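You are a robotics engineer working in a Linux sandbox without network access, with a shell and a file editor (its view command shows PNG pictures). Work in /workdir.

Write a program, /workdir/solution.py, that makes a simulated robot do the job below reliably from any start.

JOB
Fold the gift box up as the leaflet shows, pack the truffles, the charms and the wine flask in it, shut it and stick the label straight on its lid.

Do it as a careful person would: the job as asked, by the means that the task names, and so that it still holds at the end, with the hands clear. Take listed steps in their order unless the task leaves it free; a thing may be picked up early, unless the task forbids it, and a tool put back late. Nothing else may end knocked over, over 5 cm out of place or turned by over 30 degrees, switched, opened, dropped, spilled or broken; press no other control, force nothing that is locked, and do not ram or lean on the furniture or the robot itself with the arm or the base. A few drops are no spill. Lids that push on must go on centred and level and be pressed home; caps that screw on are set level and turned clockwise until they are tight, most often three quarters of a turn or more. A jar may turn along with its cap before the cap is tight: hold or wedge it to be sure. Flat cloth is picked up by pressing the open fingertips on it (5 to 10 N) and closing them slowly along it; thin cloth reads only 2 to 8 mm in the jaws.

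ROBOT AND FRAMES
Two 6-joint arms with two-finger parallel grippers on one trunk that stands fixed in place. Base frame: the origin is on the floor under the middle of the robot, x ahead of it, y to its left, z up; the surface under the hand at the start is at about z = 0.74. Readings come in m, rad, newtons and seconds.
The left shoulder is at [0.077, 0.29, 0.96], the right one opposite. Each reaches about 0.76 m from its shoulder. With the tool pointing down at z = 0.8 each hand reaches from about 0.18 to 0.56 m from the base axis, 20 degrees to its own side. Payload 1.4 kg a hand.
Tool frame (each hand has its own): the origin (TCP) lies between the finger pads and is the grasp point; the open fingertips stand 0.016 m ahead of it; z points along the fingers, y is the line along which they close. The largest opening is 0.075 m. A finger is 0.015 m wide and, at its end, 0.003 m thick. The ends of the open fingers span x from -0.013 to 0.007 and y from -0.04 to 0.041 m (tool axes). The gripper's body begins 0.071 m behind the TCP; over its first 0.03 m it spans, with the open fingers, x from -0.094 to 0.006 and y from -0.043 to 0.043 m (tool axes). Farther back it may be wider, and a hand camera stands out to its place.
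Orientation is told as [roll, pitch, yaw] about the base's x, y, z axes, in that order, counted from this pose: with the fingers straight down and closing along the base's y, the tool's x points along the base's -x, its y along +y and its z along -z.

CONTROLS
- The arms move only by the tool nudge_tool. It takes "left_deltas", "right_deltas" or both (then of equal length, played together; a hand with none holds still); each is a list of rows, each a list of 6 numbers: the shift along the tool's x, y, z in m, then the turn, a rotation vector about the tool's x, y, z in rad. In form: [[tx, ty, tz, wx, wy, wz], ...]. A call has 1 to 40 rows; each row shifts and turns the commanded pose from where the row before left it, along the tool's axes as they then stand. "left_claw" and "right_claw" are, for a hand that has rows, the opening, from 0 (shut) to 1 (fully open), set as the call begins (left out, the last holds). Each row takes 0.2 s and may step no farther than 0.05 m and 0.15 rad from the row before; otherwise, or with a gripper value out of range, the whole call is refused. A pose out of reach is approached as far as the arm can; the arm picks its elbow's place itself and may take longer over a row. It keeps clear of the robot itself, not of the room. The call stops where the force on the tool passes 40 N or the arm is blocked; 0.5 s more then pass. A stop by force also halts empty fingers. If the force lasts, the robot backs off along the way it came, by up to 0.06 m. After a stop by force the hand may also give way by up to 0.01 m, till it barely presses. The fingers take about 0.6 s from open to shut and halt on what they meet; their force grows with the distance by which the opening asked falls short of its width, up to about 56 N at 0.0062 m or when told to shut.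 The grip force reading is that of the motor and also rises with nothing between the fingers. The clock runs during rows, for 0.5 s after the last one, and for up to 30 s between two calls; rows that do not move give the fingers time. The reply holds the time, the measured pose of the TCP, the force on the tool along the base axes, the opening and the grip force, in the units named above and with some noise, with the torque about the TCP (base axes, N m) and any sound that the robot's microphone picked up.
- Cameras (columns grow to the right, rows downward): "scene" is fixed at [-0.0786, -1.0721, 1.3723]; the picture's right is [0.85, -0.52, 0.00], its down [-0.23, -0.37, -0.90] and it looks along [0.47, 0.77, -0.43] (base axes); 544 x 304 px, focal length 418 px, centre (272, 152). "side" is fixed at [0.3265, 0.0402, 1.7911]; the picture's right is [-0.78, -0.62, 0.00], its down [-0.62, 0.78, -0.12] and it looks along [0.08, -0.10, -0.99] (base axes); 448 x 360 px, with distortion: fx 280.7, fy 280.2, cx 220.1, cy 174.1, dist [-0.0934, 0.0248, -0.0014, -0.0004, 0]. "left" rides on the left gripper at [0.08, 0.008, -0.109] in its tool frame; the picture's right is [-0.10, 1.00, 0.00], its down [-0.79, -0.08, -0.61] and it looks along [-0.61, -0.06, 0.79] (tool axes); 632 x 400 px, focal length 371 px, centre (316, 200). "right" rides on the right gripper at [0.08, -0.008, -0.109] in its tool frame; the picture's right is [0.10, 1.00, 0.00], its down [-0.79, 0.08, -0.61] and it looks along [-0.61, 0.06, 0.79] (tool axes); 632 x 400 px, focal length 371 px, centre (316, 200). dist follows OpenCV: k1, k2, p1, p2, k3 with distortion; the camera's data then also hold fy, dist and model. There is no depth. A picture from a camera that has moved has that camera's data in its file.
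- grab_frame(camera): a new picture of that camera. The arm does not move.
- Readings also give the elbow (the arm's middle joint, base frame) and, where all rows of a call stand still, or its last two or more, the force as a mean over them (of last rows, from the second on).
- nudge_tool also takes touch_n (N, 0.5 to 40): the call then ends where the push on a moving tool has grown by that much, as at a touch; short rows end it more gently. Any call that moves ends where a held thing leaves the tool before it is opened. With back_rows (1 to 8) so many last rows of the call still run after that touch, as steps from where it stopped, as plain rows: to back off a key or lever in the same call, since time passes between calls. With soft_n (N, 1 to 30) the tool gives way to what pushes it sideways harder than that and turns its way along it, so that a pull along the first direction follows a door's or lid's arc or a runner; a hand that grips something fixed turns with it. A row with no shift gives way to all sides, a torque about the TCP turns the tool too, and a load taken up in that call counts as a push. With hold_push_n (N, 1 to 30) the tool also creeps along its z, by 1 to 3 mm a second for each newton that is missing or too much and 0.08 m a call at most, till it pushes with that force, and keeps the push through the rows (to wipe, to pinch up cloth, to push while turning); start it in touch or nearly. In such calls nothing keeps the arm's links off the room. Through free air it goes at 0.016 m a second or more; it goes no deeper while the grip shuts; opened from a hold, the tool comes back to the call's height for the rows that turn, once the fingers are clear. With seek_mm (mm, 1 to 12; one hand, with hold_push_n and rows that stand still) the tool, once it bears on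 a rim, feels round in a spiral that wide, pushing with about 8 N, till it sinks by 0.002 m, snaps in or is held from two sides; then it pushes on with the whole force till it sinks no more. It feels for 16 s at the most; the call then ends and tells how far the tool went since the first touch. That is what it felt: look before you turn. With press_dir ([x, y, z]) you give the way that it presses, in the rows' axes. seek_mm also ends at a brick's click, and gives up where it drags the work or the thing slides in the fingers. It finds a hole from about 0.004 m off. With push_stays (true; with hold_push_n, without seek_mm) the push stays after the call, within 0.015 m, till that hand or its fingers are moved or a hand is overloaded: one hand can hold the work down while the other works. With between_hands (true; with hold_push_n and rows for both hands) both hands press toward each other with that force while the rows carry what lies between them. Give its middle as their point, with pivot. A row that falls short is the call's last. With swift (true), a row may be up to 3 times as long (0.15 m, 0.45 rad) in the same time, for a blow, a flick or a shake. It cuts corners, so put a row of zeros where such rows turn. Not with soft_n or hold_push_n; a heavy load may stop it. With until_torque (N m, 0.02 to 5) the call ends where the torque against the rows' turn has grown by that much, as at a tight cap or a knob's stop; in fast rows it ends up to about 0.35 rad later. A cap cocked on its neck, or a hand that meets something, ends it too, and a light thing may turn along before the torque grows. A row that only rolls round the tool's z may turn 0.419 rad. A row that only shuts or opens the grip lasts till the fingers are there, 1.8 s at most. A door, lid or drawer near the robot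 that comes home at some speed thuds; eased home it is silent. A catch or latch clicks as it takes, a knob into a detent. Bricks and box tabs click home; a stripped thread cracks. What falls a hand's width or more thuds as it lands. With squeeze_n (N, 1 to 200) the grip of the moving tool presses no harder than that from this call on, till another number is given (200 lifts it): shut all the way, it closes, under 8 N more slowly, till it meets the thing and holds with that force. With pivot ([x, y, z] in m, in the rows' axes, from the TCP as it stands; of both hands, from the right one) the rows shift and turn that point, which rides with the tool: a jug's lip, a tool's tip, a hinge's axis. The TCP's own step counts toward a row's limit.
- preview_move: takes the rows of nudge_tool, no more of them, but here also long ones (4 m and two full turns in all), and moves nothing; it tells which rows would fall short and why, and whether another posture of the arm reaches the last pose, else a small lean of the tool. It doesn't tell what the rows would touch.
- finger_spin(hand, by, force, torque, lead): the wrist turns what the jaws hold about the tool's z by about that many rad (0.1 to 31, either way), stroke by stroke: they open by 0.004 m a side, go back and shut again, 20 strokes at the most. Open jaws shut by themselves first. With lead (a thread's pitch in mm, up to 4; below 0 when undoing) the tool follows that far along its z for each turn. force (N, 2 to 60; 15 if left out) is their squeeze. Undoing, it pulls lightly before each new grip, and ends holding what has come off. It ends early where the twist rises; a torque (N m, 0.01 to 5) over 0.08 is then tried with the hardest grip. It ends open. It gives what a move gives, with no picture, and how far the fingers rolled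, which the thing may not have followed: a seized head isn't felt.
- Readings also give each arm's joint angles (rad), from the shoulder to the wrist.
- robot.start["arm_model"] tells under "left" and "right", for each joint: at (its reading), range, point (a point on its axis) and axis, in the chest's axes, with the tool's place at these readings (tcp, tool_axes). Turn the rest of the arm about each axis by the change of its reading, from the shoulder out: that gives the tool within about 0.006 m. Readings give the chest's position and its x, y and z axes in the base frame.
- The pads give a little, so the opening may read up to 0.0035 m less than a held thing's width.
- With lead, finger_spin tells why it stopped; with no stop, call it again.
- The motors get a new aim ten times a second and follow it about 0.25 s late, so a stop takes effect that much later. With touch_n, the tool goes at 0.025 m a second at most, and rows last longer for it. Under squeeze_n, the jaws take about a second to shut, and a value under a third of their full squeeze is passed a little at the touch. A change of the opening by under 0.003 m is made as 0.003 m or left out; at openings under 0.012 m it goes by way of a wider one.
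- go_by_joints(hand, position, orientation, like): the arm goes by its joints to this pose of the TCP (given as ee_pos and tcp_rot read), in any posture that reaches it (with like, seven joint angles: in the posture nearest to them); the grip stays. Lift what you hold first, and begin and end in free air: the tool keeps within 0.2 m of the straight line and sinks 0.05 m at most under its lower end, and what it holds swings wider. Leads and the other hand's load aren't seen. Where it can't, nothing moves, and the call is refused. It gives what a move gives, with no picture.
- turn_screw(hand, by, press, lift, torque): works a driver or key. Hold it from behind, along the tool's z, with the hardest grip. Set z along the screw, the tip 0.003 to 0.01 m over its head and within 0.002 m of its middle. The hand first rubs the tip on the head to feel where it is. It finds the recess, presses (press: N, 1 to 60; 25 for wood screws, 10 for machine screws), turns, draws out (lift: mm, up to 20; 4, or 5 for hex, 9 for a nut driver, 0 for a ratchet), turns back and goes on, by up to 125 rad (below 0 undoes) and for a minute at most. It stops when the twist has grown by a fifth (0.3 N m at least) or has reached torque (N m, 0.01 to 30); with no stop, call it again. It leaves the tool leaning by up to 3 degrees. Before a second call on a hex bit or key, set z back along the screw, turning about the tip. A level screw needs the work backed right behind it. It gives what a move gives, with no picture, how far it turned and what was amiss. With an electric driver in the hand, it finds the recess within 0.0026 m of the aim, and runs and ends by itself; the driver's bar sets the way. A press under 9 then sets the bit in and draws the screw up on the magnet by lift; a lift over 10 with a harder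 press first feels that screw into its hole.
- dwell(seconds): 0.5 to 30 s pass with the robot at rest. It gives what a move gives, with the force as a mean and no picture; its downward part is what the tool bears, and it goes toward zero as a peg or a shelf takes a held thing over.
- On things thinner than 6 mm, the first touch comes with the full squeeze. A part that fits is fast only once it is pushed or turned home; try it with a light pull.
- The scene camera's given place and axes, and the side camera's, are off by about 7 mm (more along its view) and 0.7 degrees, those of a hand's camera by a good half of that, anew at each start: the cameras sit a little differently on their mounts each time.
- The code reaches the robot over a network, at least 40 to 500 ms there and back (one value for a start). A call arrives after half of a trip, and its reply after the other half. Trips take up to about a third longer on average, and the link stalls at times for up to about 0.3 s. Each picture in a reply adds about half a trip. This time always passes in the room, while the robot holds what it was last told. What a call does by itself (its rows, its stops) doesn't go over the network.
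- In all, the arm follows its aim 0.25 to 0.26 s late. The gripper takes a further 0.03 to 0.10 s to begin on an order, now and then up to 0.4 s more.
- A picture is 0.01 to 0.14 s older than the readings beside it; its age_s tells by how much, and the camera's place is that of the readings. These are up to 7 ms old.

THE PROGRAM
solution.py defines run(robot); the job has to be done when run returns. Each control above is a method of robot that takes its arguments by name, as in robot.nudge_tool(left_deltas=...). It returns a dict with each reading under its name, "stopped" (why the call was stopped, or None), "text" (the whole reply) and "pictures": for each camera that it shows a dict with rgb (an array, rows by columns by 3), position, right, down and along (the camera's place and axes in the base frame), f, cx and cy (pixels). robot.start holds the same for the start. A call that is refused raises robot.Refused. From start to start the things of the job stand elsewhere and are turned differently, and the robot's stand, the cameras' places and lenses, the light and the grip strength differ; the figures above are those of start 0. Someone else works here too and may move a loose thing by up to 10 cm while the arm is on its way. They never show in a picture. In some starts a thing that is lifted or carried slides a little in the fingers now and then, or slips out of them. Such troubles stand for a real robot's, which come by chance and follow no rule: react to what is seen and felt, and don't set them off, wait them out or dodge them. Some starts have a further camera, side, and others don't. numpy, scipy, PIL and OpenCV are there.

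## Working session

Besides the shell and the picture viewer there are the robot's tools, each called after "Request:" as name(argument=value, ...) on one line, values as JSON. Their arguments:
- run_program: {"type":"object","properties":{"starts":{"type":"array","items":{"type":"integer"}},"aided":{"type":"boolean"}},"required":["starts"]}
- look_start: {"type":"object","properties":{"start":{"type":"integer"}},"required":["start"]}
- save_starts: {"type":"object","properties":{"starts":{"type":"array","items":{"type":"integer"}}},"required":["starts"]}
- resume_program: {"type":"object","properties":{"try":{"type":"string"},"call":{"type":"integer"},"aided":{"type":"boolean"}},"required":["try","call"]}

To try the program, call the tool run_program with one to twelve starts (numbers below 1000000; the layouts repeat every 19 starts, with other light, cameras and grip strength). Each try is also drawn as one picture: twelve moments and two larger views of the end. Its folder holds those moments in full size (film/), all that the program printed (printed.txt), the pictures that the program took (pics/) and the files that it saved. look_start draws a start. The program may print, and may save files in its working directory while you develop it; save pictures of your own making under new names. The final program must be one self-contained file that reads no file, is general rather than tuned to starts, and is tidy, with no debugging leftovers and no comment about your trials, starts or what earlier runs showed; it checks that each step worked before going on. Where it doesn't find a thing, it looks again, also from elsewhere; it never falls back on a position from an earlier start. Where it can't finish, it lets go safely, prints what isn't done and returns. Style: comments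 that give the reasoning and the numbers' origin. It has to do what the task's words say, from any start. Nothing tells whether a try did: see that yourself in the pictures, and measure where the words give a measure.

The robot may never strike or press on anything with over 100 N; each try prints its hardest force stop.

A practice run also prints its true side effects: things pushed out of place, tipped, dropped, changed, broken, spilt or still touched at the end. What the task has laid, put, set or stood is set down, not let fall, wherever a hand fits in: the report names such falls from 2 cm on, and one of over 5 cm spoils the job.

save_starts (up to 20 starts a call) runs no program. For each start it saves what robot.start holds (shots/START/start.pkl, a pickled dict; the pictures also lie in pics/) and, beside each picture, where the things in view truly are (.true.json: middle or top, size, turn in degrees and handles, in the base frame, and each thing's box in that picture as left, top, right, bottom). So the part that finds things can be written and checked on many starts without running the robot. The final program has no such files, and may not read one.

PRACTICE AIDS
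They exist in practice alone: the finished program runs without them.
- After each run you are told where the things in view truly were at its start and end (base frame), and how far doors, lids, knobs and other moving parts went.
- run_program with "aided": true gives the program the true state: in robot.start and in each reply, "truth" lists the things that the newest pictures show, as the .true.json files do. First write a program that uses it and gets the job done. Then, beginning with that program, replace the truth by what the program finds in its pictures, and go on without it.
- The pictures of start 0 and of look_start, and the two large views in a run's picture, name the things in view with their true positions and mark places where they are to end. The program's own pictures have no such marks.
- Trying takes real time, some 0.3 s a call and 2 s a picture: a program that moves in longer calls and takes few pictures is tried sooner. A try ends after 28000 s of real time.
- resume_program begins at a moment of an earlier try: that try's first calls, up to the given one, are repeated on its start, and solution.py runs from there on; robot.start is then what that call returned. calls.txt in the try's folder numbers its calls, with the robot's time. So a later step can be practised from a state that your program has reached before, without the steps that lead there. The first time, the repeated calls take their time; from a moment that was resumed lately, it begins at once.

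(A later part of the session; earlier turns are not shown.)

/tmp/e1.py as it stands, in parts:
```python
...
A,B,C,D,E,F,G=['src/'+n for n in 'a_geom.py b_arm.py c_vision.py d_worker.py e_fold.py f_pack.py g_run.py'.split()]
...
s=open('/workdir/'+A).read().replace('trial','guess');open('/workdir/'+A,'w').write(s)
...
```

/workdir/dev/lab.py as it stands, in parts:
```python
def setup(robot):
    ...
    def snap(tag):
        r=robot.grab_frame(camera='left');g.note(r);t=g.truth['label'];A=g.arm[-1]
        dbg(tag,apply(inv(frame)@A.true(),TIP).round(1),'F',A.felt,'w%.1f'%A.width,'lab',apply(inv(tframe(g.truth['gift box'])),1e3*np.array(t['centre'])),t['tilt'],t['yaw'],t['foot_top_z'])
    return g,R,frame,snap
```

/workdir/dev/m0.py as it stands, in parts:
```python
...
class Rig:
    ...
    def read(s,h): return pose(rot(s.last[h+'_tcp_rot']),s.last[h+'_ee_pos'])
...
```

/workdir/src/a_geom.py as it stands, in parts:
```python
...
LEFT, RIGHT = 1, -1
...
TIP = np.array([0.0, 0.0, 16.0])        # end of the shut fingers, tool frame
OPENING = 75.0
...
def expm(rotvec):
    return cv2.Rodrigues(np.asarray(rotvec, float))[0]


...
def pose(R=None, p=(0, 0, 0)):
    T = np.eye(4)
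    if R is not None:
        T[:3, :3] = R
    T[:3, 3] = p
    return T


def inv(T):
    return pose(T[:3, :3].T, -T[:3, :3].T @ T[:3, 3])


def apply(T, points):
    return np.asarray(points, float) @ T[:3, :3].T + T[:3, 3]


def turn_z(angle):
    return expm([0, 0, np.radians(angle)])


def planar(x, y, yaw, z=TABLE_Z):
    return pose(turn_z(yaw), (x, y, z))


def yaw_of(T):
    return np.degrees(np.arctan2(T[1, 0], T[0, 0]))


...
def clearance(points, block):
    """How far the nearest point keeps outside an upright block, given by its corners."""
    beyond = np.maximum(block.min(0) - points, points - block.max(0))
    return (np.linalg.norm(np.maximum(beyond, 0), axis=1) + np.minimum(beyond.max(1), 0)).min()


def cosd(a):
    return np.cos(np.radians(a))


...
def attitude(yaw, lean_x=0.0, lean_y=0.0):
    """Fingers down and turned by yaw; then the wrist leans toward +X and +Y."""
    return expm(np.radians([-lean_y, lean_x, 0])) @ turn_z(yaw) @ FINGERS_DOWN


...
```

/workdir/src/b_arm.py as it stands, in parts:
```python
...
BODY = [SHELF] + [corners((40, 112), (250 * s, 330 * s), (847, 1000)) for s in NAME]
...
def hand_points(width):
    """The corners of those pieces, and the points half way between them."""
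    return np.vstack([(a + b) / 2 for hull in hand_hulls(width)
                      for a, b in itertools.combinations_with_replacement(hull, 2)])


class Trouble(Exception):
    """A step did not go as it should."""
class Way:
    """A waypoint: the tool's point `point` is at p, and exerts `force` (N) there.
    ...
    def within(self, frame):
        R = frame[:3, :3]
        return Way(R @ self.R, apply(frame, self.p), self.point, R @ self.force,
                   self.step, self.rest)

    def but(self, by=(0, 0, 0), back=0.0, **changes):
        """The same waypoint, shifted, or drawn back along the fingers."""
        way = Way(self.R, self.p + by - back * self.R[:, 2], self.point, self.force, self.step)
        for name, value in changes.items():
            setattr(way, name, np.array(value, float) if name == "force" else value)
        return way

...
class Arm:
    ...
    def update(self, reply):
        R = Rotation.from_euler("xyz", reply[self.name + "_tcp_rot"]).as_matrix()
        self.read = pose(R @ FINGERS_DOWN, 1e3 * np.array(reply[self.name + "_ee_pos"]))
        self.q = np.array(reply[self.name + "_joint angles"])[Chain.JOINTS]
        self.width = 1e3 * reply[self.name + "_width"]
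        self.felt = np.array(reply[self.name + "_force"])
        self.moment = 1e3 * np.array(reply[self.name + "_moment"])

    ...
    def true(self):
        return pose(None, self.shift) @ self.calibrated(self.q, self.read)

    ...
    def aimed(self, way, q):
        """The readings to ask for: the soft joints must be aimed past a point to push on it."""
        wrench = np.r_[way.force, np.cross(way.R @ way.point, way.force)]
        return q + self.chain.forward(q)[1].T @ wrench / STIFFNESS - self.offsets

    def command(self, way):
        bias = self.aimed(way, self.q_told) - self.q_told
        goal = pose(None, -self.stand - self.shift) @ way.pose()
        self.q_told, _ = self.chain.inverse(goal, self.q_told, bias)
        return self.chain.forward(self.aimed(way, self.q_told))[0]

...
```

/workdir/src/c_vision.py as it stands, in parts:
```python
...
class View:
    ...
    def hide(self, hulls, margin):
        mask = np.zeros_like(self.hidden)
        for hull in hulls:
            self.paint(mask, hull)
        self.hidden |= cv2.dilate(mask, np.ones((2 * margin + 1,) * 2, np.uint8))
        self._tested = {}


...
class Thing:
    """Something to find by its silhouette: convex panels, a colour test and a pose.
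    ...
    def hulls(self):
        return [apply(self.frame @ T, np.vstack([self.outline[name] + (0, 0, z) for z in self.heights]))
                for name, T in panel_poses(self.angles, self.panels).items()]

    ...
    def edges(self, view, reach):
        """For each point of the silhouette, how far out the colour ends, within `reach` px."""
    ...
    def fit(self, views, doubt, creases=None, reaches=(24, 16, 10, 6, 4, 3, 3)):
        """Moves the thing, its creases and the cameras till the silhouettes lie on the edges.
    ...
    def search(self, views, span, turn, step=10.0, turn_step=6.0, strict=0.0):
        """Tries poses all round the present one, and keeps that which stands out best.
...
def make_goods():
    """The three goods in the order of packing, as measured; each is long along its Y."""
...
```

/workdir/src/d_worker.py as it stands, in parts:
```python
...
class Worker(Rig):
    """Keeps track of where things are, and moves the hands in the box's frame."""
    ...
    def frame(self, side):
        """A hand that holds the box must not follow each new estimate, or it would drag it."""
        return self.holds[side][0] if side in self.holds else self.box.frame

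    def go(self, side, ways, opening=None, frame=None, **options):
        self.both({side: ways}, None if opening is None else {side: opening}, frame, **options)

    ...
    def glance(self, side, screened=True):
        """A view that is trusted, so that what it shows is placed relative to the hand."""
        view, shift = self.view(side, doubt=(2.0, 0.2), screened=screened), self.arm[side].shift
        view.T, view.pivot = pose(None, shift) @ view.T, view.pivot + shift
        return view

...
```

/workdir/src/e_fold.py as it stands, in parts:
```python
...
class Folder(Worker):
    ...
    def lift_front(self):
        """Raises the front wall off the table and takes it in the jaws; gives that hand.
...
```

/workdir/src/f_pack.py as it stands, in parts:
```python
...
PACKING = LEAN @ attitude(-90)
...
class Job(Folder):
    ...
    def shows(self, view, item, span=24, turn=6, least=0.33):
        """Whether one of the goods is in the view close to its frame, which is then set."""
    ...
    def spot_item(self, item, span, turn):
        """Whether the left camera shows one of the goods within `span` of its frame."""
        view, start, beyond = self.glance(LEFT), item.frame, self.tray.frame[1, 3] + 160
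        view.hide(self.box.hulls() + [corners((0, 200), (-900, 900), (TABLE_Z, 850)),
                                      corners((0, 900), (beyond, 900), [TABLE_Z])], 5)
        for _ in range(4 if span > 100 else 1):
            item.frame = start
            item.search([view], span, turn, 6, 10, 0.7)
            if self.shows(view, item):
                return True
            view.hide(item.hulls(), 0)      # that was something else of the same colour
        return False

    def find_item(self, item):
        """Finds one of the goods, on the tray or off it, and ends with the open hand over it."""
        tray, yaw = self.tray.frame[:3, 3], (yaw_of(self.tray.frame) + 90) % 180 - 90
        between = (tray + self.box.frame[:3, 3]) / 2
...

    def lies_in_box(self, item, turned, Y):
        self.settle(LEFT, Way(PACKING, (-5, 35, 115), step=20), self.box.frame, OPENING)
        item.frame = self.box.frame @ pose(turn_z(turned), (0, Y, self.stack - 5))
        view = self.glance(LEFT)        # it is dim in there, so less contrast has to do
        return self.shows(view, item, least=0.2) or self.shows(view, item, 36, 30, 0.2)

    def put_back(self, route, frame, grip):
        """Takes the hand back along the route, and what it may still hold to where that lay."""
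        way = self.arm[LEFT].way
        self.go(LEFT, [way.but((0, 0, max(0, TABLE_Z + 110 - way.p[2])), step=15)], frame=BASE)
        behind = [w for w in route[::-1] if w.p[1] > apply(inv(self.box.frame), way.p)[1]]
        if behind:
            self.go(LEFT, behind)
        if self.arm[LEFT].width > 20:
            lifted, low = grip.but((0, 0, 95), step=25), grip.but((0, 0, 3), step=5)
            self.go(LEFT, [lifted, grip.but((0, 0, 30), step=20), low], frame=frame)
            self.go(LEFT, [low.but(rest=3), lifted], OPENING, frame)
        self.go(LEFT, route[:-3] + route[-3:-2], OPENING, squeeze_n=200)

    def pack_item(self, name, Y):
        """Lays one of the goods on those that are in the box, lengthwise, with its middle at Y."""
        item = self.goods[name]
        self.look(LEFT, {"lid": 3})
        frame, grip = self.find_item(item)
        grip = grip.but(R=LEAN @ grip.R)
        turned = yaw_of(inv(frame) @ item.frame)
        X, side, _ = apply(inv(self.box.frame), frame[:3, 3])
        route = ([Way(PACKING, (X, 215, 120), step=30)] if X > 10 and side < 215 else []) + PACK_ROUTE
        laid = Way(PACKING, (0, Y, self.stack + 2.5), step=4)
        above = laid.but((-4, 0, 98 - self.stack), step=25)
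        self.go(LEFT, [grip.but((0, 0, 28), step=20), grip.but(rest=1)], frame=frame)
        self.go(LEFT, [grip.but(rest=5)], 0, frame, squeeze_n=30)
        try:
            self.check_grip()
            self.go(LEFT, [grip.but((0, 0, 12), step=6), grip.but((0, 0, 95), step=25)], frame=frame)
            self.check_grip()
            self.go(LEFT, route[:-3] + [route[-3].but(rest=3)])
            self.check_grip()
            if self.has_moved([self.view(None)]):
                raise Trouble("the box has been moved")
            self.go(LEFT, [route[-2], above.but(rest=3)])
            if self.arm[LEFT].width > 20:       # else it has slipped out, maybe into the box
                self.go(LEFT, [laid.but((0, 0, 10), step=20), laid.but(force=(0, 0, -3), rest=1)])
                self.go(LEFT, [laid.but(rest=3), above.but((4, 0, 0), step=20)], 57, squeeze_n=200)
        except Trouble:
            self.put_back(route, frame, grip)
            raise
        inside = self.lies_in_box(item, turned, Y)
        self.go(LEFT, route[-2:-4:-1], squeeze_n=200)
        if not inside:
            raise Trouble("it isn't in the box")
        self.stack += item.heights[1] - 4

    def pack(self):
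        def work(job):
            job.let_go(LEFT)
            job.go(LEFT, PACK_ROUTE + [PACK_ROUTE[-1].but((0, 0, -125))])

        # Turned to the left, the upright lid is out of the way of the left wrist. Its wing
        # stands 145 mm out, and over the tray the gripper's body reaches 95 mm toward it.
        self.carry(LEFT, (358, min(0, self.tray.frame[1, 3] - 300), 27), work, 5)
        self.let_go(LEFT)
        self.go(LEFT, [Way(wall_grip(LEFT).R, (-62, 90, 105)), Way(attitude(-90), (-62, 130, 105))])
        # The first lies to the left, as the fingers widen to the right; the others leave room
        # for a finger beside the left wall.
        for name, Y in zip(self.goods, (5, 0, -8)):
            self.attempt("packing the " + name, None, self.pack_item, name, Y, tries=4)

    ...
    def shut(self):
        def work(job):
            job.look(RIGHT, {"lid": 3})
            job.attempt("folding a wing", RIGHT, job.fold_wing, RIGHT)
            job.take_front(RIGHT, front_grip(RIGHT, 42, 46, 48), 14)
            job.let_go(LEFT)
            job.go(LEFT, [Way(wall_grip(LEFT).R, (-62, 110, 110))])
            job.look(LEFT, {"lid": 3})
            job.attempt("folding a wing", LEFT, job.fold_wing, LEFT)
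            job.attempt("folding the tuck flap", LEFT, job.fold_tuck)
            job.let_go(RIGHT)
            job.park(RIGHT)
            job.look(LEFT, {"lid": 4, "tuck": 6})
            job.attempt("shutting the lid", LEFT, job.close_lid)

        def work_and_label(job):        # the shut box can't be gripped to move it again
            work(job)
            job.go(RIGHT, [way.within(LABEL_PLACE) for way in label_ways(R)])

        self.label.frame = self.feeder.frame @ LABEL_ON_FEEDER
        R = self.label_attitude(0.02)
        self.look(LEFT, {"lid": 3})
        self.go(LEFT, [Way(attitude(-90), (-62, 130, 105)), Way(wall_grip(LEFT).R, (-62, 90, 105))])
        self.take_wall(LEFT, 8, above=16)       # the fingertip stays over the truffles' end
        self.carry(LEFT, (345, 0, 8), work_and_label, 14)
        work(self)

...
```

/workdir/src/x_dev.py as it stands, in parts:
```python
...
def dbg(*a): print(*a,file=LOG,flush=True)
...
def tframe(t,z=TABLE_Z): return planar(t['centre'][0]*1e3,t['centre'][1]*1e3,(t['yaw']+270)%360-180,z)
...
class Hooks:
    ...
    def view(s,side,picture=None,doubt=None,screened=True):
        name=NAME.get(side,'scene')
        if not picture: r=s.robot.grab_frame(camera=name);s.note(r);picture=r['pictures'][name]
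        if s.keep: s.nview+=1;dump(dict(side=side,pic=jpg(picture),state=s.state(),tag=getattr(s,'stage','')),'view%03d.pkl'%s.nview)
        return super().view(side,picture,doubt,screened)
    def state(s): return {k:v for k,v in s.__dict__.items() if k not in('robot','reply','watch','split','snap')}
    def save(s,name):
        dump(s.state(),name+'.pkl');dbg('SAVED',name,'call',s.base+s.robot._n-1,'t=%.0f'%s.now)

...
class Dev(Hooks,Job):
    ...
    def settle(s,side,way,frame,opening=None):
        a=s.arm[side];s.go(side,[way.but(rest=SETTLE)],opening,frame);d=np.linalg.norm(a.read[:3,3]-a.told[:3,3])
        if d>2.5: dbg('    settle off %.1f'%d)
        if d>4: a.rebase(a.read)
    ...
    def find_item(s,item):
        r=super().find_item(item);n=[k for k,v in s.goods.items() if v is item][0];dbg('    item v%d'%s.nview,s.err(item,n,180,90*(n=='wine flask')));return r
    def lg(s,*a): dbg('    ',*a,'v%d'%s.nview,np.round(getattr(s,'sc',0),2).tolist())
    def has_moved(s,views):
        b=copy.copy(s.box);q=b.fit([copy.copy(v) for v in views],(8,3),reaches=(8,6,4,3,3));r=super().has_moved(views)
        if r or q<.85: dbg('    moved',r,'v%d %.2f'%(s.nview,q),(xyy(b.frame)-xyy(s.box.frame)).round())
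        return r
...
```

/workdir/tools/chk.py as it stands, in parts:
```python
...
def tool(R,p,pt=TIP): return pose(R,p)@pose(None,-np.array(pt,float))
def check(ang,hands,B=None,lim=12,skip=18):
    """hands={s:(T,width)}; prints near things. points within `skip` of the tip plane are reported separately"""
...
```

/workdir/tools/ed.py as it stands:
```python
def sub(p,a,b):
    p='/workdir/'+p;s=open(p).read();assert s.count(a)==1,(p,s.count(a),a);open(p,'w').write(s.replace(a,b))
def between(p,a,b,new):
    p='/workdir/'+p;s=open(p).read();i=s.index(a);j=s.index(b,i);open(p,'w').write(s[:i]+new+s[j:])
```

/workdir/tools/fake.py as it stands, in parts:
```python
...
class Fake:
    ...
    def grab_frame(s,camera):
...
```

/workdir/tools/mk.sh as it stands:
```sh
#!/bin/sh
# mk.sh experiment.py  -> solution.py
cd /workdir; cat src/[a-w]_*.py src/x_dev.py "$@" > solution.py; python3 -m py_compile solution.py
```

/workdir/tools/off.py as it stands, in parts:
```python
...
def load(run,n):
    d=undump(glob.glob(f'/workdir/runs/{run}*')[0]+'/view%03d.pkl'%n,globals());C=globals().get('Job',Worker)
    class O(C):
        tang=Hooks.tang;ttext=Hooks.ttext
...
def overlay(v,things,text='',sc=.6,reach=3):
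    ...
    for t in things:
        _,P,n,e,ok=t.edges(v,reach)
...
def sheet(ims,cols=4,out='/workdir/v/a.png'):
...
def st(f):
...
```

```bash
cd /workdir && cat > tools/inbox2.py <<'EOF'
from off import *
import re
rows=[]
for f in sorted(glob.glob('/workdir/runs/1[12-3][0-9]_start*/dbg.txt')):
    run=f.split('/')[-2];L=open(f).read().split('\n')
    for i,l in enumerate(L):
        m=re.search(r'inbox (\w+) v(\d+)',l)
        if not m: continue
        name=next((n for n in('truffles','charms','wine flask') for x in L[i+1:i+3] if 'pack_item '+n in x),None)
        if name!='wine flask': continue
        try: g=load(run,int(m[2]))
        except Exception: continue
        item=make_goods()[name];item.frame=g.goods[name].frame;v=Worker.view(g,LEFT,g.pic,(2.,.2));sh_=g.arm[1].shift;v.T,v.pivot=pose(None,sh_)@v.T,v.pivot+sh_
        o=[]
        for mark in item.marks:
            mark.frame=item.frame;so=mark.search([v],24,6,2,2);oe=mark.fit([v],(8,6),reaches=(6,4,3));ol=mark.edges(v,4)[4].sum()/len(mark.rim['body']);o.append('%.2f %.2f %.2f (%s)'%(so,oe,ol,apply(inv(g.box.frame),mark.frame[:3,3]).round()[:2]))
        print(run,m[1],*o)
EOF
tools/py tools/inbox2.py 2>&1 | tail -40
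```

```text
116_start115 True 0.77 0.85 0.85 ([ 2.0 -1.0]) 0.24 0.58 0.70 ([2.0 5.0])
116_start124 True 0.75 0.78 0.78 ([-1.0 -2.0]) 0.27 0.80 0.85 ([-1.0  4.0])
116_start125 True 0.69 1.00 1.00 ([-1.0 -2.0]) 0.18 0.17 0.20 ([13.0  6.0])
116_start128 True 0.49 0.55 0.55 ([ 11.0 -15.0]) 0.29 0.13 0.13 ([20.0 11.0])
116_start129 True 0.66 0.90 0.90 ([ 3.0 -4.0]) 0.26 0.60 0.65 ([ 3.0 10.0])
116_start130 True 0.68 0.93 0.93 ([ 2.0 -3.0]) 0.31 0.33 0.40 ([2.0 6.0])
116_start132 True 0.74 0.88 0.90 ([ 6.0 -4.0]) 0.39 0.67 0.75 ([7.0 1.0])
118_start135 True 0.77 0.97 0.97 ([ 4.0 -3.0]) 0.21 0.60 0.68 ([4.0 7.0])
118_start140 True 0.79 0.93 0.93 ([ 1.0 -6.0]) 0.25 0.36 0.43 ([-7.0 -6.0])
118_start142 True 0.88 0.90 0.90 ([-0.0 -3.0]) 0.21 0.58 0.65 ([1.0 2.0])
118_start146 True 0.57 0.53 0.53 ([  9.0 -15.0]) 0.24 0.42 0.45 ([4.0 4.0])
118_start150 True 0.59 0.65 0.65 ([ 6.0 -5.0]) 0.20 0.56 0.65 ([1.0 0.0])
121_start152 True 0.83 0.95 0.95 ([ 2.0 -3.0]) 0.24 0.56 0.72 ([1.0 6.0])
121_start155 True 0.75 0.90 0.90 ([ 1.0 -2.0]) 0.19 0.12 0.13 ([-10.0 -18.0])
121_start156 True 0.70 0.75 0.78 ([  1.0 -10.0]) 0.33 0.79 0.90 ([-0.0  6.0])
121_start157 True 0.67 0.88 0.88 ([-0.0 -4.0]) 0.20 0.17 0.20 ([27.0  1.0])
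121_start158 True 0.68 0.95 0.95 ([-4.0 -1.0]) 0.40 0.96 1.08 ([-5.0 -1.0])
121_start166 True 0.58 0.70 0.70 ([ 9.0 -6.0]) 0.20 0.19 0.25 ([-28.0  -9.0])
124_start169 True 0.81 0.93 0.93 ([ 0.0 -8.0]) 0.29 0.71 0.85 ([-1.0 -2.0])
124_start172 True 0.70 0.93 0.93 ([ 4.0 -5.0]) 0.23 0.55 0.63 ([5.0 6.0])
124_start178 True 0.57 0.45 0.45 ([7.0 7.0]) 0.21 0.33 0.40 ([-1.0 14.0])
124_start179 True 0.78 0.88 0.88 ([ 2.0 -4.0]) 0.22 0.44 0.55 ([-0.0  9.0])
124_start181 True 0.53 0.50 0.50 ([  6.0 -11.0]) 0.34 0.64 0.70 ([-0.0 10.0])
128_start190 True 0.59 0.68 0.68 ([-6.0 -3.0]) 0.20 0.13 0.12 ([-8.0 27.0])
128_start192 True 0.62 1.00 1.00 ([-0.0 -3.0]) 0.24 0.28 0.35 ([-2.0  7.0])
128_start193 True 0.69 0.85 0.85 ([-1.0 -0.0]) 0.23 0.30 0.40 ([-11.0  -6.0])
128_start194 True 0.77 0.90 0.90 ([ 2.0 -5.0]) 0.22 0.22 0.25 ([9.0 2.0])
128_start195 True 0.57 0.50 0.55 ([  2.0 -15.0]) 0.21 0.07 0.08 ([-18.0   9.0])
128_start196 True 0.63 0.57 0.57 ([-8.0 -2.0]) 0.23 0.17 0.18 ([19.0 15.0])
128_start202 True 0.79 0.95 0.95 ([ 3.0 -2.0]) 0.25 0.55 0.72 ([4.0 9.0])
128_start204 True 0.79 1.00 1.00 ([-2.0 -3.0]) 0.25 0.38 0.40 ([26.0 -3.0])
131_start228 True 0.66 0.68 0.68 ([ 4.0 -3.0]) 0.23 0.37 0.45 ([3.0 8.0])
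131_start230 True 0.90 1.00 1.00 ([-3.0 -5.0]) 0.29 0.56 0.68 ([-3.0  1.0])
131_start231 True 0.74 0.95 0.95 ([ 1.0 -6.0]) 0.20 0.14 0.15 ([ 14.0 -12.0])
131_start233 False 0.66 0.45 0.45 ([  8.0 -22.0]) 0.21 0.26 0.30 ([-10.0 -26.0])
131_start234 True 0.61 0.50 0.50 ([  5.0 -19.0]) 0.36 0.31 0.38 ([-9.0 -9.0])
131_start239 True 0.66 1.00 1.00 ([-1.0 -8.0]) 0.21 0.19 0.28 ([-9.0  6.0])
131_start240 True 0.77 0.88 0.88 ([ 1.0 -6.0]) 0.26 0.48 0.55 ([-1.0  5.0])
131_start242 True 0.87 1.00 1.00 ([-1.0 -8.0]) 0.28 0.45 0.50 ([-2.0  3.0])
131_start245 True 0.85 0.97 0.97 ([ 2.0 -7.0]) 0.24 0.42 0.57 ([ 0.0 -0.0])
```

```bash
cd /workdir && tools/py - <<'EOF'
from off import *
import re
ims=[]
for run in ('131_start233','131_start234','128_start195','124_start178','124_start181','131_start230'):
    L=open('/workdir/runs/%s/dbg.txt'%run).read();n=int(re.findall(r'inbox \w+ v(\d+)',L)[-1])
    g=load(run,n);item=make_goods()['wine flask'];item.frame=g.goods['wine flask'].frame;v=Worker.view(g,LEFT,g.pic,(2.,.2));sh_=g.arm[1].shift;v.T,v.pivot=pose(None,sh_)@v.T,v.pivot+sh_
    mark=item.marks[0];mark.frame=item.frame;mark.search([v],24,6,2,2);mark.fit([v],(8,6),reaches=(6,4,3))
    v.rgb=v.rgb*1.8
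    im=overlay(v,[mark],'',2.0,4)[100:520,480:860];cv2.putText(im,run+' %.0f'%yaw_of(inv(g.box.frame)@item.frame),(3,14),0,.5,(0,255,255),1);ims.append(im)
    t=g.truth['wine flask'];print(run,apply(inv(tframe(g.truth['gift box'])),1e3*np.array(t['centre'])),t['tilt'],g.stack)
sheet(ims,3)
EOF
```

```text
131_start233 [  2.6 -22.9  46.0] 0 38.0
131_start234 [-3.1  2.7 46.0] 0 38.0
128_start195 [ -4.2 -17.0  46.0] 0 38.0
124_start178 [ 1.0  8.5 46.0] 0 38.0
124_start181 [ 0.5  5.4 46.0] 0 38.0
131_start230 [-3.6  6.2 46.0] 0 38.0
```

View /workdir/v/a.png

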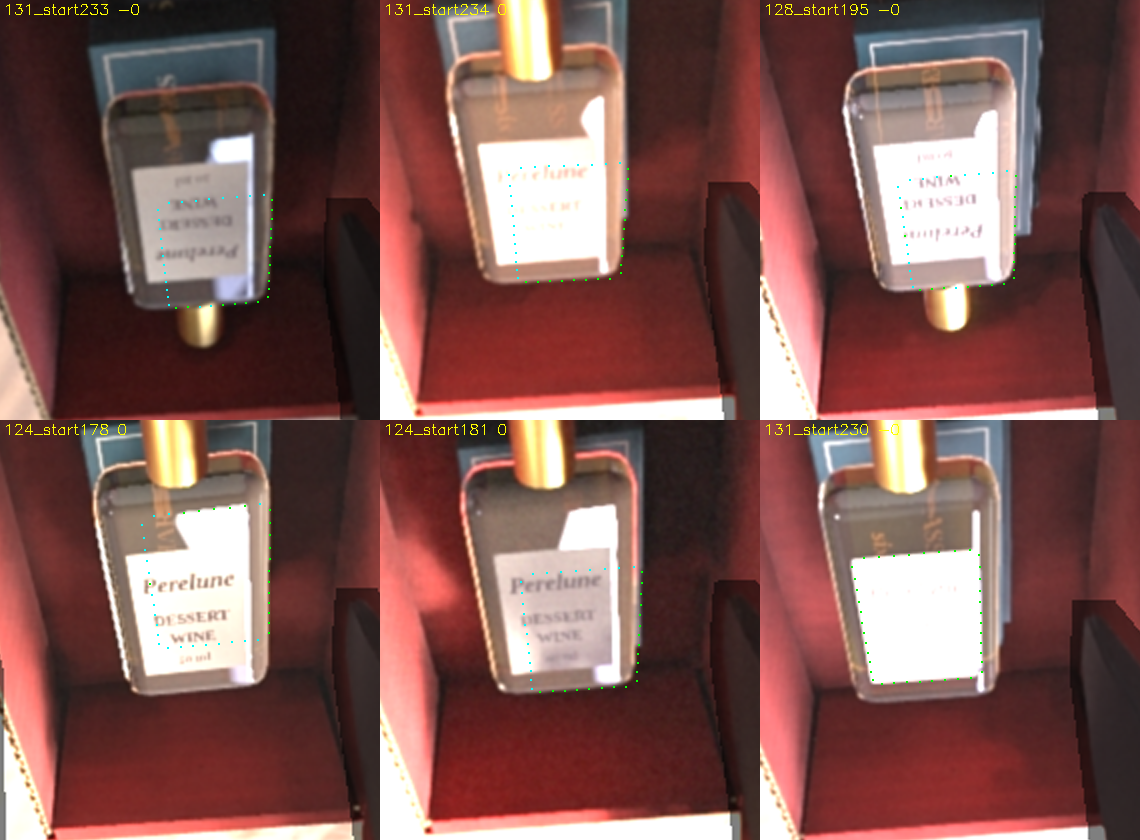

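```bash
cd /workdir && tools/py - <<'EOF'
from ed import *
f='src/f_pack.py'
sub(f,'''            if self.shows(view, item):
                return True
''','''            if self.shows(view, item):
                # Its mark looks the same either way round; the flask's neck tells which way it lies.
                middle = np.mean(item.marks[0].outline["body"], 0)
                other = copy.copy(item)
                other.frame = item.frame @ pose(turn_z(180), 2 * middle * (1, 1, 0))
                item.frame = max(item, other, key=lambda way: way.tint(view, "neck")).frame
                return True
''')
EOF
sed -n '/^class Thing/,/    def cover/p' src/c_vision.py; cat tools/items.py | cut -c1-260
```

```text
class Thing:
    """Something to find by its silhouette: convex panels, a colour test and a pose.

    Each panel is a slab between the two `heights`. Unless it is `solid`, only its faces
    have the colour.
    """

    def __init__(self, panels, colour, heights, solid=True):
        self.panels, self.colour, self.heights, self.solid = panels, colour, heights, solid
        self.frame, self.angles = planar(0, 0, 0), {}
        self.marks = [self]             # what it is known by, seen from near
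        self.outline, self.rim, self.inside = {}, {}, {}
        for name, (_, _, _, outline) in panels.items():
            points = self.outline[name] = np.c_[outline, np.zeros(len(outline))]
            rim = []
            for a, b in zip(points, np.roll(points, -1, 0)):
                length = np.linalg.norm(b - a)
                along = (b - a) / length
                out = np.cross(along, (0, 0, 1))
                out *= np.sign(out @ (a - points.mean(0)))
                rim += [(a + u * along, along, out) for u in np.arange(2.5, length - 1, 4)]
            self.rim[name] = np.array(rim)
            low, high = points.min(0), points.max(0)
            counts = np.maximum(np.round(np.sqrt((high - low) / 3)), 1)
            grid = corners(*[l + (h - l) * (np.arange(n) + 0.5) / n
                             for l, h, n in zip(low, high, counts)])
            p, _, out = self.rim[name].transpose(1, 0, 2)
            self.inside[name] = grid[(((grid[:, None] - p) * out).sum(2) < 0).all(1)]

    def __copy__(self):
        twin = object.__new__(Thing)
        twin.__dict__.update(self.__dict__, angles=dict(self.angles))
        return twin

    @classmethod
    def block(cls, size, colour, heights):
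        x, y = size[0] / 2, size[1] / 2
        return cls({"body": (None, None, None, _both([(-x, y), (x, y)]))}, colour, heights)

    def hulls(self):
        return [apply(self.frame @ T, np.vstack([self.outline[name] + (0, 0, z) for z in self.heights]))
                for name, T in panel_poses(self.angles, self.panels).items()]

    def cover(self, view):
import sys;sys.path.insert(0,'/workdir/tools')
from off import *
ims=[]
for run in sys.argv[1:]:
  out=[]
  for f in sorted(glob.glob(f'/workdir/runs/{run}*/view*.pkl'))[45:]:
    n=int(f[-7:-4]);g=load(run,n)
    if g.tag!='pack_item' or g.side!=LEFT or not hasattr(g,'goods'): continue
    A=g.arm[1];p=apply(inv(g.box.frame)@A.true(),TIP)
    if abs(p[2]-145)<4 and A.width>70: continue
    name=list(g.goods)[int(g.stack>10)+int(g.stack>30)];fr=g.goods[name].frame;g.goods=make_goods();it=g.goods[name];it.frame=fr;far=A.width<20;V=[]
    if os.environ.get('I',name[0])!=name[0]: continue
    def view(side,picture=None,doubt=None,screened=True): V.append(Worker.view(g,side,g.pic,doubt));return V[-1]
    g.view=view;m=it.marks[0];box=p[1]<40
    if box: v=g.glance(1);ok=g.shows(v,it) or g.shows(v,it,36,30)
    else: ok=g.spot_item(it,*((222,180) if far else (18,10)))
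    t=g.truth[name];c=apply(it.frame,(0,11*(name=='wine flask'),0))[:2]-1e3*np.array(t['centre'][:2])
    out.append('%d%s%s%s%.2f%s'%(n,name[0],'B' if box else 'FC'[not far],'-+'[int(ok)],g.sc[0]*g.sc[1],'(%d,%d)'%tuple(c) if np.abs(c).max()>22 else ''))
    ims.append(overlay(V[0],[m],'%s %d %d'%(run[:3],n,ok),.3))
  print(run[-2:],*out)
sheet(ims,6)
```

```bash
cd /workdir && tools/py - <<'EOF'
from ed import *
f='src/f_pack.py'
between(f,'''                # Its mark looks the same either way round''','''                return True
            view.hide(item.hulls(), 0)''','')
EOF
sed -n '/def spot_item/,/def find_item/p' src/f_pack.py
tools/py - <<'EOF'
from off import *
import re
neck=Thing({"body": (None, None, None, [(-6, 43), (6, 43), (6, 59), (-6, 59)])}, amber, (14, 14))
for f in sorted(glob.glob('/workdir/runs/1[12-3][0-9]_start*/dbg.txt')):
    run=f.split('/')[-2];m=re.findall(r'item v(\d+) flask',open(f).read())
    if not m: continue
    o=[]
    for n in (int(m[0])-1,int(m[0])):
        try: g=load(run,n)
        except Exception: continue
        item=make_goods()['wine flask'];item.frame=g.goods['wine flask'].frame;v=Worker.view(g,LEFT,g.pic,(2.,.2));sh_=g.arm[1].shift;v.T,v.pivot=pose(None,sh_)@v.T,v.pivot+sh_
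        if not g.shows(v,item): o.append('--');continue
        F=[item.frame,item.frame@pose(turn_z(180),(0,-9.5,0))];tr=1e3*np.array(g.truth['wine flask']['centre'][:2])
        e=[np.linalg.norm(apply(T,(0,11,0))[:2]-tr) for T in F];k=int(np.argmin(e));a=[];b=[]
        for T in (F[k],F[1-k]):
            item.frame=T;a.append(item.search([v],2,0,2));neck.frame=T;b.append(neck.search([v],3,0,3))
        o.append('k%d e%.0f/%.0f  %+.2f  %.2f/%.2f'%(k,e[k],e[1-k],a[0]-a[1],*b))
    print(run[-3:],' | '.join(o))
EOF
```

```text
    def spot_item(self, item, span, turn):
        """Whether the left camera shows one of the goods within `span` of its frame."""
        view, start, beyond = self.glance(LEFT), item.frame, self.tray.frame[1, 3] + 160
        view.hide(self.box.hulls() + [corners((0, 200), (-900, 900), (TABLE_Z, 850)),
                                      corners((0, 900), (beyond, 900), [TABLE_Z])], 5)
        for _ in range(4 if span > 100 else 1):
            item.frame = start
            item.search([view], span, turn, 6, 10, 0.7)
            if self.shows(view, item):
                return True
            view.hide(item.hulls(), 0)      # that was something else of the same colour
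        return False

    def find_item(self, item):
102 k1 e10/33  +0.37  0.42/0.04 | k1 e10/32  +0.35  0.38/0.04
103 k1 e10/21  -0.42  0.01/0.50 | k1 e10/22  -0.42  0.02/0.60
107 k0 e10/25  +0.39  0.51/0.05 | k0 e10/24  +0.32  0.44/0.06
115 k0 e2/31  +0.36  0.57/-0.01 | k0 e1/31  +0.47  0.69/-0.01
124 k0 e9/39  +0.34  0.55/0.10 | k0 e10/40  +0.33  0.47/0.11
125 k0 e18/21  +0.43  0.43/0.02 | k0 e16/23  +0.45  0.54/0.02
128 k1 e8/38  -0.40  0.00/0.62 | k1 e7/38  -0.37  0.00/0.69
129 k0 e4/29  +0.51  0.49/0.08 | k0 e4/30  +0.45  0.48/0.07
130 k0 e9/24  +0.33  0.71/0.00 | k0 e10/24  +0.44  0.65/0.00
132 k0 e15/22  +0.38  0.75/0.10 | k0 e15/22  +0.44  0.68/0.12
135 k0 e4/28  +0.20  0.72/0.04 | k0 e5/27  +0.43  0.67/0.03
140 k0 e8/32  +0.37  0.64/0.13 | k0 e7/31  +0.41  0.59/0.13
142 k1 e14/18  -0.35  0.05/0.31 | k1 e15/18  -0.41  0.06/0.28
146 k1 e18/21  -0.48  0.08/0.79 | k1 e18/21  -0.46  0.07/0.75
150 k0 e15/18  +0.37  0.75/0.22 | k0 e12/19  +0.46  0.74/0.19
152 k0 e6/25  +0.40  0.53/0.15 | k0 e4/28  +0.48  0.61/0.16
155 k1 e3/28  -0.03  0.66/0.00 | k1 e5/28  -0.19  0.50/0.00
156 k0 e1/32  +0.47  0.58/0.13 | k0 e0/32  +0.49  0.52/0.14
157 k1 e5/27  -0.00  0.76/0.00 | k1 e6/26  -0.20  0.32/0.00
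158 k0 e20/46  +0.21  0.44/0.08 | k0 e20/44  +0.30  0.61/0.11
166 k1 e5/36  -0.32  0.06/0.60 | k1 e5/36  -0.34  0.06/0.70
169 k0 e10/22  +0.32  0.79/0.00 | k0 e8/24  +0.33  0.78/0.00
172 k0 e9/25  +0.37  0.71/-0.02 | k0 e9/24  +0.40  0.68/-0.01
178 k0 e5/33  +0.37  0.59/0.12 | k0 e5/33  +0.36  0.68/0.12
179 k0 e7/25  +0.41  0.55/0.04 | k0 e5/26  +0.38  0.68/0.05
181 k0 e11/21  +0.41  0.54/0.17 | k0 e10/22  +0.53  0.62/0.18
190 k0 e5/28  +0.32  0.52/0.12 | k0 e5/30  +0.38  0.56/0.14
192 k0 e3/28  +0.33  0.75/0.01 | k0 e5/27  +0.36  0.54/0.01
193 k0 e9/29  -0.05  0.51/0.00 | k0 e9/28  +0.02  0.45/0.00
194 k0 e7/26  +0.43  0.40/0.02 | k0 e7/26  +0.40  0.48/0.03
195 k1 e6/30  -0.08  0.66/0.00 | k1 e4/30  -0.05  0.68/0.00
196 k0 e3/29  +0.36  0.57/0.00 | k0 e3/29  +0.42  0.54/0.02
202 k0 e7/25  +0.41  0.40/0.03 | k0 e5/27  +0.38  0.52/0.05
204 k0 e11/20  +0.37  0.76/0.09 | k0 e11/20  +0.40  0.74/0.10
228 k0 e6/27  +0.40  0.51/0.08 | k0 e7/28  +0.35  0.51/0.09
230 k0 e5/27  +0.33  0.63/0.03 | k0 e4/27  +0.42  0.69/0.02
231 k0 e7/30  -0.07  0.82/0.00 | k0 e5/28  -0.12  0.57/0.00
233 k1 e2/30  -0.10  0.25/0.00 | k1 e3/29  -0.18  0.35/0.00
234 k0 e2/30  +0.26  0.50/0.09 | k0 e4/28  +0.36  0.55/0.11
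239 k0 e12/20  +0.46  0.55/0.08 | k0 e11/21  +0.49  0.67/0.08
240 k0 e2/29  +0.42  0.29/0.01 | k0 e3/30  +0.37  0.44/0.03
242 k0 e8/32  +0.22  0.64/0.00 | k0 e6/32  +0.27  0.64/0.00
245 k0 e9/23  +0.40  0.69/0.02 | k0 e7/25  +0.36  0.80/0.01
```

```bash
cd /workdir && tools/py - <<'EOF'
from ed import *
f='src/f_pack.py'
sub(f,'''    def spot_item(self, item, span, turn):''','''    def find_neck(self, view, flask):
        """The flask's label looks the same either way round; the gilt neck tells which way it lies."""
        neck = Thing({"neck": flask.panels["neck"]}, amber, (14, 14))

        def contrast(frame):
            neck.frame = frame
            return neck.search([view], 3, 0, 3)

        about_label = pose(turn_z(180), 2 * flask.marks[0].outline["body"].mean(0))
        flask.frame = max(flask.frame, flask.frame @ about_label, key=contrast)

    def spot_item(self, item, span, turn):''')
sub(f,'''            if self.shows(view, item):
                return True
''','''            if self.shows(view, item):
                if "neck" in item.panels:
                    self.find_neck(view, item)
                return True
''')
between(f,'    def lies_in_box(self, item, turned, Y):','    def put_back(','''    def lies_in_box(self, item, turned, Y):
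        """It is dim in there, so less contrast has to do. A second look gets round a glare."""
        for spot in ((-5, 35, 115), (-20, 10, 125)):
            self.settle(LEFT, Way(PACKING, spot, step=20), self.box.frame, OPENING)
            item.frame = self.box.frame @ pose(turn_z(turned), (0, Y, self.stack - 5))
            view = self.glance(LEFT)
            if self.shows(view, item, least=0.2) or self.shows(view, item, 36, 30, 0.2):
                return True
        return False

''')
sub(f,'''        turned = yaw_of(inv(frame) @ item.frame)
''','''        turned = yaw_of(inv(frame) @ item.frame)
        if "neck" in item.panels:       # it is gripped by its body, 11 mm off its middle
            Y -= 11 * cosd(turned)
''')
sub(f,'''            if self.arm[LEFT].width > 20:       # else it has slipped out, maybe into the box
                self.go(LEFT, [laid.but((0, 0, 10), step=20), laid.but(force=(0, 0, -3), rest=1)])
''','''            set_down = self.arm[LEFT].width > 20        # else it has slipped out, maybe into the box
            if set_down:
                self.go(LEFT, [laid.but((0, 0, 10), step=20), laid.but(force=(0, 0, -3), rest=1)])
''')
sub(f,'''        if not inside:
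            raise Trouble("it isn't in the box")''','''        # What was set down between the walls is inside, seen or not, unless the box has been moved.
        if not inside and (not set_down or self.has_moved([self.view(None)])):
            raise Trouble("it isn't in the box")''')
sub(f,'zip(self.goods, (5, 0, -8))','zip(self.goods, (5, 0, 2))')
sub(f,'''        # The first lies to the left, as the fingers widen to the right; the others leave room
        # for a finger beside the left wall.
''','''        # The first lies to the left, as the fingers widen to the right; the others leave room
        # for a finger beside the left wall.
''')
EOF
tools/py - <<'EOF'
from off import *
import re
o=[]
for f in sorted(glob.glob('/workdir/runs/1[12-3][0-9]_start*/dbg.txt')):
    run=f.split('/')[-2];m=re.findall(r'item v(\d+) flask',open(f).read())
    if not m: continue
    r=''
    for n in (int(m[0])-1,int(m[0])):
        g=load(run,n)
        item=make_goods()['wine flask'];item.frame=g.goods['wine flask'].frame;v=Worker.view(g,LEFT,g.pic,(2.,.2));sh_=g.arm[1].shift;v.T,v.pivot=pose(None,sh_)@v.T,v.pivot+sh_
        g.shows(v,item);a=item.frame;g.find_neck(v,item);b=item.frame;item.frame=a@pose(turn_z(180),(0,-9.5,0));g.find_neck(v,item)
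        r+=('=' if b is a else 'F')+('' if np.allclose(item.frame,b,atol=.01) else '?')
    o.append('%s(%d)%s%s'%(run[-3:],int(run.split('start')[1])%19,r,'LR'[int(abs(yaw_of(b))>90)]))
print(*o)
EOF
python3 tools/chk.py >/dev/null; python3 - <<'EOF'
import sys;sys.path.insert(0,'/workdir/tools')
from chk import *
P=expm([np.radians(-12),0,0])@attitude(-90)
ang={'front':90,'back':90,'lid':0}
for s in(1,-1):
    for n in('outer','top','inner','front ear','back ear'): ang[n,s]=90
for lid in (0,6):
  ang['lid']=lid
  for sp in((-5,35,115),(-20,10,125),(-15,60,130)): print(sp,check(ang,{1:(tool(P,sp),75)},planar(358,-20,27),lim=25))
EOF
```

```text
102(7)FFR 103(8)==L 107(12)==L 115(1)==L 124(10)==L 125(11)==L 128(14)==L 129(15)==L 130(16)==L 132(18)==L 135(2)==L 140(7)==R 142(9)==L 146(13)==L 150(17)==L 152(0)==L 155(3)FFR 156(4)==L 157(5)FFR 158(6)==L 166(14)==L 169(17)==L 172(1)==L 178(7)==R 179(8)==L 181(10)==L 190(0)==L 192(2)==L 193(3)==R 194(4)==L 195(5)FFR 196(6)==L 202(12)==L 204(14)==L 228(0)==L 230(2)==L 231(3)==R 233(5)FFR 234(6)==L 239(11)==L 240(12)==L 242(14)==L 245(17)==L
(-5, 35, 115) L lid:0@-1,61,-41 tuck:0@-4,61,-54
(-20, 10, 125) L lid:14@5,62,-41 tuck:14@5,62,-54
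(-15, 60, 130) L lid:10@5,62,-41 tuck:9@5,62,-41 wingL:13@5,60,-36
(-5, 35, 115) L lid:0@-15,50,-41 tuck:0@-4,49,-54
(-20, 10, 125) L lid:3@5,62,-41 tuck:1@5,62,-54
(-15, 60, 130) L lid:0@3,60,-36 tuck:0@0,58,-54 wingL:7@5,59,-32
```

```bash
cd /workdir && tools/py - <<'EOF'
from ed import *
sub('src/f_pack.py','((-5, 35, 115), (-20, 10, 125))','((-13, 35, 115), (-22, 10, 125))')
EOF
cut -c1-190 runs/134_start232/dbg.txt; sed -n 1,22p runs/131_start232/dbg.txt | cut -c1-190; grep -l "lift_front.*TROUBLE" runs/1[1-3]*/dbg.txt | tr '\n' ' '; ls -d runs/1[12-3]*_start* | wc -l
```

```text
      c34 L [155 421 170]>[155 423 170] F[0 1 0] w75 |  box(351 -128 y25 t0)
      c35 R [ -35 -150  110]>[ -36 -150  111] F[-1 -1  0] w75 |  box(351 -128 y25 t0)
    look R v18 q1.00  e(-0.5 0.8 y0.5)  sh [-0.4 -0.8  0.9]
85 c37 make_room R | b=30 box(361 -131 y28 t0)
      c43 L [141 428 170]>[139 428 168] F[4 1 0] w0 |  box(361 -131 y28 t0)
      c44 R [ -35 -150  110]>[ -36 -150  111] F[-2  1  0] w75 |  box(361 -131 y28 t0)
    look R v18 q1.00  e(0.1 0.7 y0.1)  sh [-0.4  0.0  1.1]
91 c46 make_room R |  box(361 -131 y28 t0)
      c47 L [ -3 -12  20]>[ -5 -11  20] F[-3  3  1] w0 R [-136  -48   20]>[-136  -46   19] F[-1 -2  1] w40 |  box(361 -131 y28 t0)
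      c48 L [ -3 -12   2]>[-4 -7  0] F[-1  4 17] w0 |  box(361 -131 y28 t0)
      c49 L [ -3 -12   2]>[-6 -1 -7] F[ 1  3 26] w0 R [-135  -48   15]>[-135  -47   14] F[ 0 -1  0] w40 |  box(361 -131 y28 t0)
      c50 R [-135  -48    0]>[-137  -44    0] F[-3  0 10] w40 |  box(361 -131 y28 t0)
      c51 R [-125  -48    0]>[-123  -45    0] F[-3  0  5] w40 |  box(361 -131 y28 t0)
      c52 R [-128  -48    0]>[-120  -45    0] F[-6 -3  0] w41 L [ -3 -12   2]>[-9  0 -9] F[ 4  6 25] w0 |  box(361 -131 y28 t0)
      c53 R [-120  -48   32]>[-112  -47   36] F[-10  -4  -2] w41 | F=29 box(361 -131 y28 t0)
      c54 R [-134  -48    4]>[-135  -47    4] F[0 0 2] w40 L [ -3 -12   2]>[-5 -3 -4] F[ 0  3 22] w0 | F=8 box(361 -131 y28 t0)
   !! stopped in row 4 (right hand): the force on the tool passed its limit at 40 N (the readings are from after the stop); the commanded pose is now the measured one
      c55 R [-121  -45    5]>[-121  -45    5] F[0 0 2] w40 | F=8 box(361 -131 y28 t0)
107 c33 lift_front  TROUBLE stopped in row 4 (right hand): the force on the tool passed its limit at 40 N (the readings are from after the stop); the commanded pose is now the measured one |
54 cal t box e(-0.5 1.2 y0.4) [-0.2  0.9  4.4 -2.8  0.1  1.5] [ 1.2 -0.7 -0.6  4.7  2.1 -2.1] w1.4
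68 survey  tray e(-3.3 4.2 y-0.0) eeder e(2.8 -0.4 y0.5)
SAVED s1 call 33 t=68
    look R v20 q1.00  e(-0.5 0.8 y0.5)  sh [-0.4 -1.0  1.1]
85 c37 make_room R | b=30 box(364 -130 y27 t0)
    look R v22 q1.00  e(-0.8 0.3 y0.6)  sh [-0.5 -0.2  1.1]
91 c46 make_room R |  box(364 -130 y27 t0)
116 c33 lift_front  TROUBLE the jaws have missed it |  box(364 -131 y28 t0)
    look R v24 q1.00  e(-0.8 -0.2 y-0.2)  sh [-0.6 -0.2  0.6]
126 c67 make_room R |  box(364 -131 y28 t0)
   !! stopped in row 2 (left hand): the force on the tool passed its limit at 40 N (the readings are from after the stop); the commanded pose is now the measured one
148 c63 lift_front  TROUBLE stopped in row 2 (left hand): the force on the tool passed its limit at 40 N (the readings are from after the stop); the commanded pose is now the measured one | 
    settle off 7.9
    look R v26 q1.00  e(-1.0 0.2 y0.5)  sh [-1.3 -0.2 -0.5]
158 c86 make_room R | F~16 box(366 -131 y28 t0)
   FF c89 lift_front L [ 0  2 30]
   FF c90 lift_front L [ 0  3 30]
   !! stopped in row 4 (left hand): the force on the tool passed its limit at 40 N (the readings are from after the stop); the commanded pose is now the measured one
169 c82 lift_front  TROUBLE stopped in row 4 (left hand): the force on the tool passed its limit at 40 N (the readings are from after the stop); the commanded pose is now the measured one | 
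STOP raising the front and back walls raising the front wall: stopped in row 4 (left hand): the force on the tool passed its limit at 40 N (the readings are from after the stop); the command
runs/112_start105/dbg.txt runs/118_start147/dbg.txt runs/121_start156/dbg.txt runs/121_start158/dbg.txt runs/128_start194/dbg.txt runs/128_start204/dbg.txt runs/131_start232/dbg.txt runs/134_start232/dbg.txt 88
```

```bash
cd /workdir && for r in 112_start105 118_start147 121_start156 121_start158 128_start194 128_start204; do echo $r; grep -B3 -m2 "lift_front.*TROUBLE" runs/$r/dbg.txt | grep -v look | cut -c1-110; done; tools/py - <<'EOF'
from off import *
g=st('131_start232/c33');B=planar(361,-131,28);s=-1;A=g.arm[s];pad=(0,20,16)
print(np.degrees(A.chain.range).T)
for tilt,X,z,f in((4,-135,0,(0,0,-7)),(4,-127.5,0,(9,0,-3)),(13,-120,32,(9,0,2)),(17,-134,25,(0,0,0)),(17,-134,4,(0,0,0)),(17,-133,0,(0,0,-6)),(17,-126,1,(6,0,0))):
    w=Way(attitude(90,-tilt),(X,-48,z),pad,f).within(B);T=A.command(w);q=A.aimed(w,A.q_told);H=apply(T,hand_points(40))
    print(tilt,X,z,np.degrees(q),'clear %.0f'%min(clearance(H,b) for b in BODY),apply(inv(B)@T,pad))
EOF
```

```text
112_start105
   !! left hand out of reach, approached as far as the arm can: row 10 (row 10: the arm would meet the robot's
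85 c39 make_room L TROUBLE the fingers don't find the table |  box(268 -57 y-11 t0)
85 c35 lift_front  TROUBLE the fingers don't find the table |  box(268 -57 y-11 t0)
--
   !! left hand out of reach, approached as far as the arm can: row 10 (row 10: the arm would meet the robot's
104 c51 make_room L TROUBLE the fingers don't find the table |  box(268 -57 y-11 t0)
104 c47 lift_front  TROUBLE the fingers don't find the table |  box(268 -57 y-11 t0)
118_start147
    settle off 2.7
82 c37 make_room R |  box(362 0 y16 t0)
110 c33 lift_front  TROUBLE the jaws have missed it |  box(362 0 y16 t0)
121_start156
106 c47 make_room R |  box(370 -122 y24 t0)
   !! stopped in row 3 (right hand): the force on the tool passed its limit at 43 N (the readings are from aft
125 c33 lift_front  TROUBLE stopped in row 3 (right hand): the force on the tool passed its limit at 43 N (the
121_start158
80 c37 make_room L |  box(442 -18 y-30 t0)
   !! stopped in row 3 (right hand): the force on the tool passed its limit at 40 N (the readings are from aft
90 c33 lift_front  TROUBLE stopped in row 3 (right hand): the force on the tool passed its limit at 40 N (the 
128_start194
103 c46 make_room R |  box(367 -128 y27 t0)
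   !! stopped in row 4 (left hand): the force on the tool passed its limit at 40 N (the readings are from afte
121 c33 lift_front  TROUBLE stopped in row 4 (left hand): the force on the tool passed its limit at 40 N (the 
128_start204
89 c37 make_room R |  box(362 0 y16 t0)
   !! stopped in row 5 (left hand): the force on the tool passed its limit at 40 N (the readings are from afte
111 c33 lift_front  TROUBLE stopped in row 5 (left hand): the force on the tool passed its limit at 40 N (the 
[[-148.0  -88.0    2.0  -88.0    2.0 -118.0]
 [ 173.0  118.0  175.0   88.0  178.0  118.0]]
4 -135 0 [ 29.4  13.9 150.4  11.2  89.1 -88.1] clear 19 [-137.8  -43.2   -1.2]
4 -127.5 0 [ 29.5  14.4 147.7   1.5  90.0 -91.3] clear 53 [-72.0 -45.6   9.5]
13 -120 32 [ 29.6   0.5 153.0   0.6  91.1 -91.3] clear 57 [-64.5 -48.2  53.0]
17 -134 25 [ 29.7  -3.1 161.6   3.6  91.1 -88.1] clear 5 [-134.7  -48.5   27.7]
17 -134 4 [ 29.7   4.5 163.3  -5.7  91.1 -88.1] clear -1 [-134.8  -48.5    6.6]
17 -133 0 [ 29.7   6.5 163.5  -5.9  89.7 -87.5] clear -4 [-143.0  -44.1   -1.3]
17 -126 1 [ 29.7   6.8 161.1 -13.4  90.8 -90.1] clear 24 [-90.8 -47.0  15.6]
```

```bash
cd /workdir && cat > dev/m1.py <<'EOF'

def run(robot):
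    g=robot.g=Dev(robot,'131_start232/c33',33);g.keep=False
    touch=g.touch
    def t2(side,R,xy,height=0.,point=TIP,force=10.):
        if force!=6: return touch(side,R,xy,height,point,force)
        g.save('t');A=g.arm[side]
        for z,f in((4,0),(2,0),(0,0),(0,2),(0,4),(0,6)):
            try: g.go(side,[Way(R,(*xy,z),point,(0,0,-f),step=4,rest=2)])
            except Trouble as t: dbg(t)
            F=inv(g.box.frame);dbg(z,f,apply(F@A.true(),point),'F',A.felt,'M',A.moment,np.degrees(A.q),'clr %.0f'%min(clearance(apply(A.true(),hand_points(40)),b) for b in BODY))
        robot.grab_frame(camera='scene');robot.grab_frame(camera='right');robot.grab_frame(camera='left')
        raise Trouble('end')
    del_=g.__dict__.update(touch=t2)
    g.state=lambda:{k:v for k,v in Dev.state(g).items() if k not in('touch','state')}
    try: g.lift_front()
    except Trouble as t: print(t)
EOF
tools/mk.sh dev/m1.py
```

```text
(no output)
```

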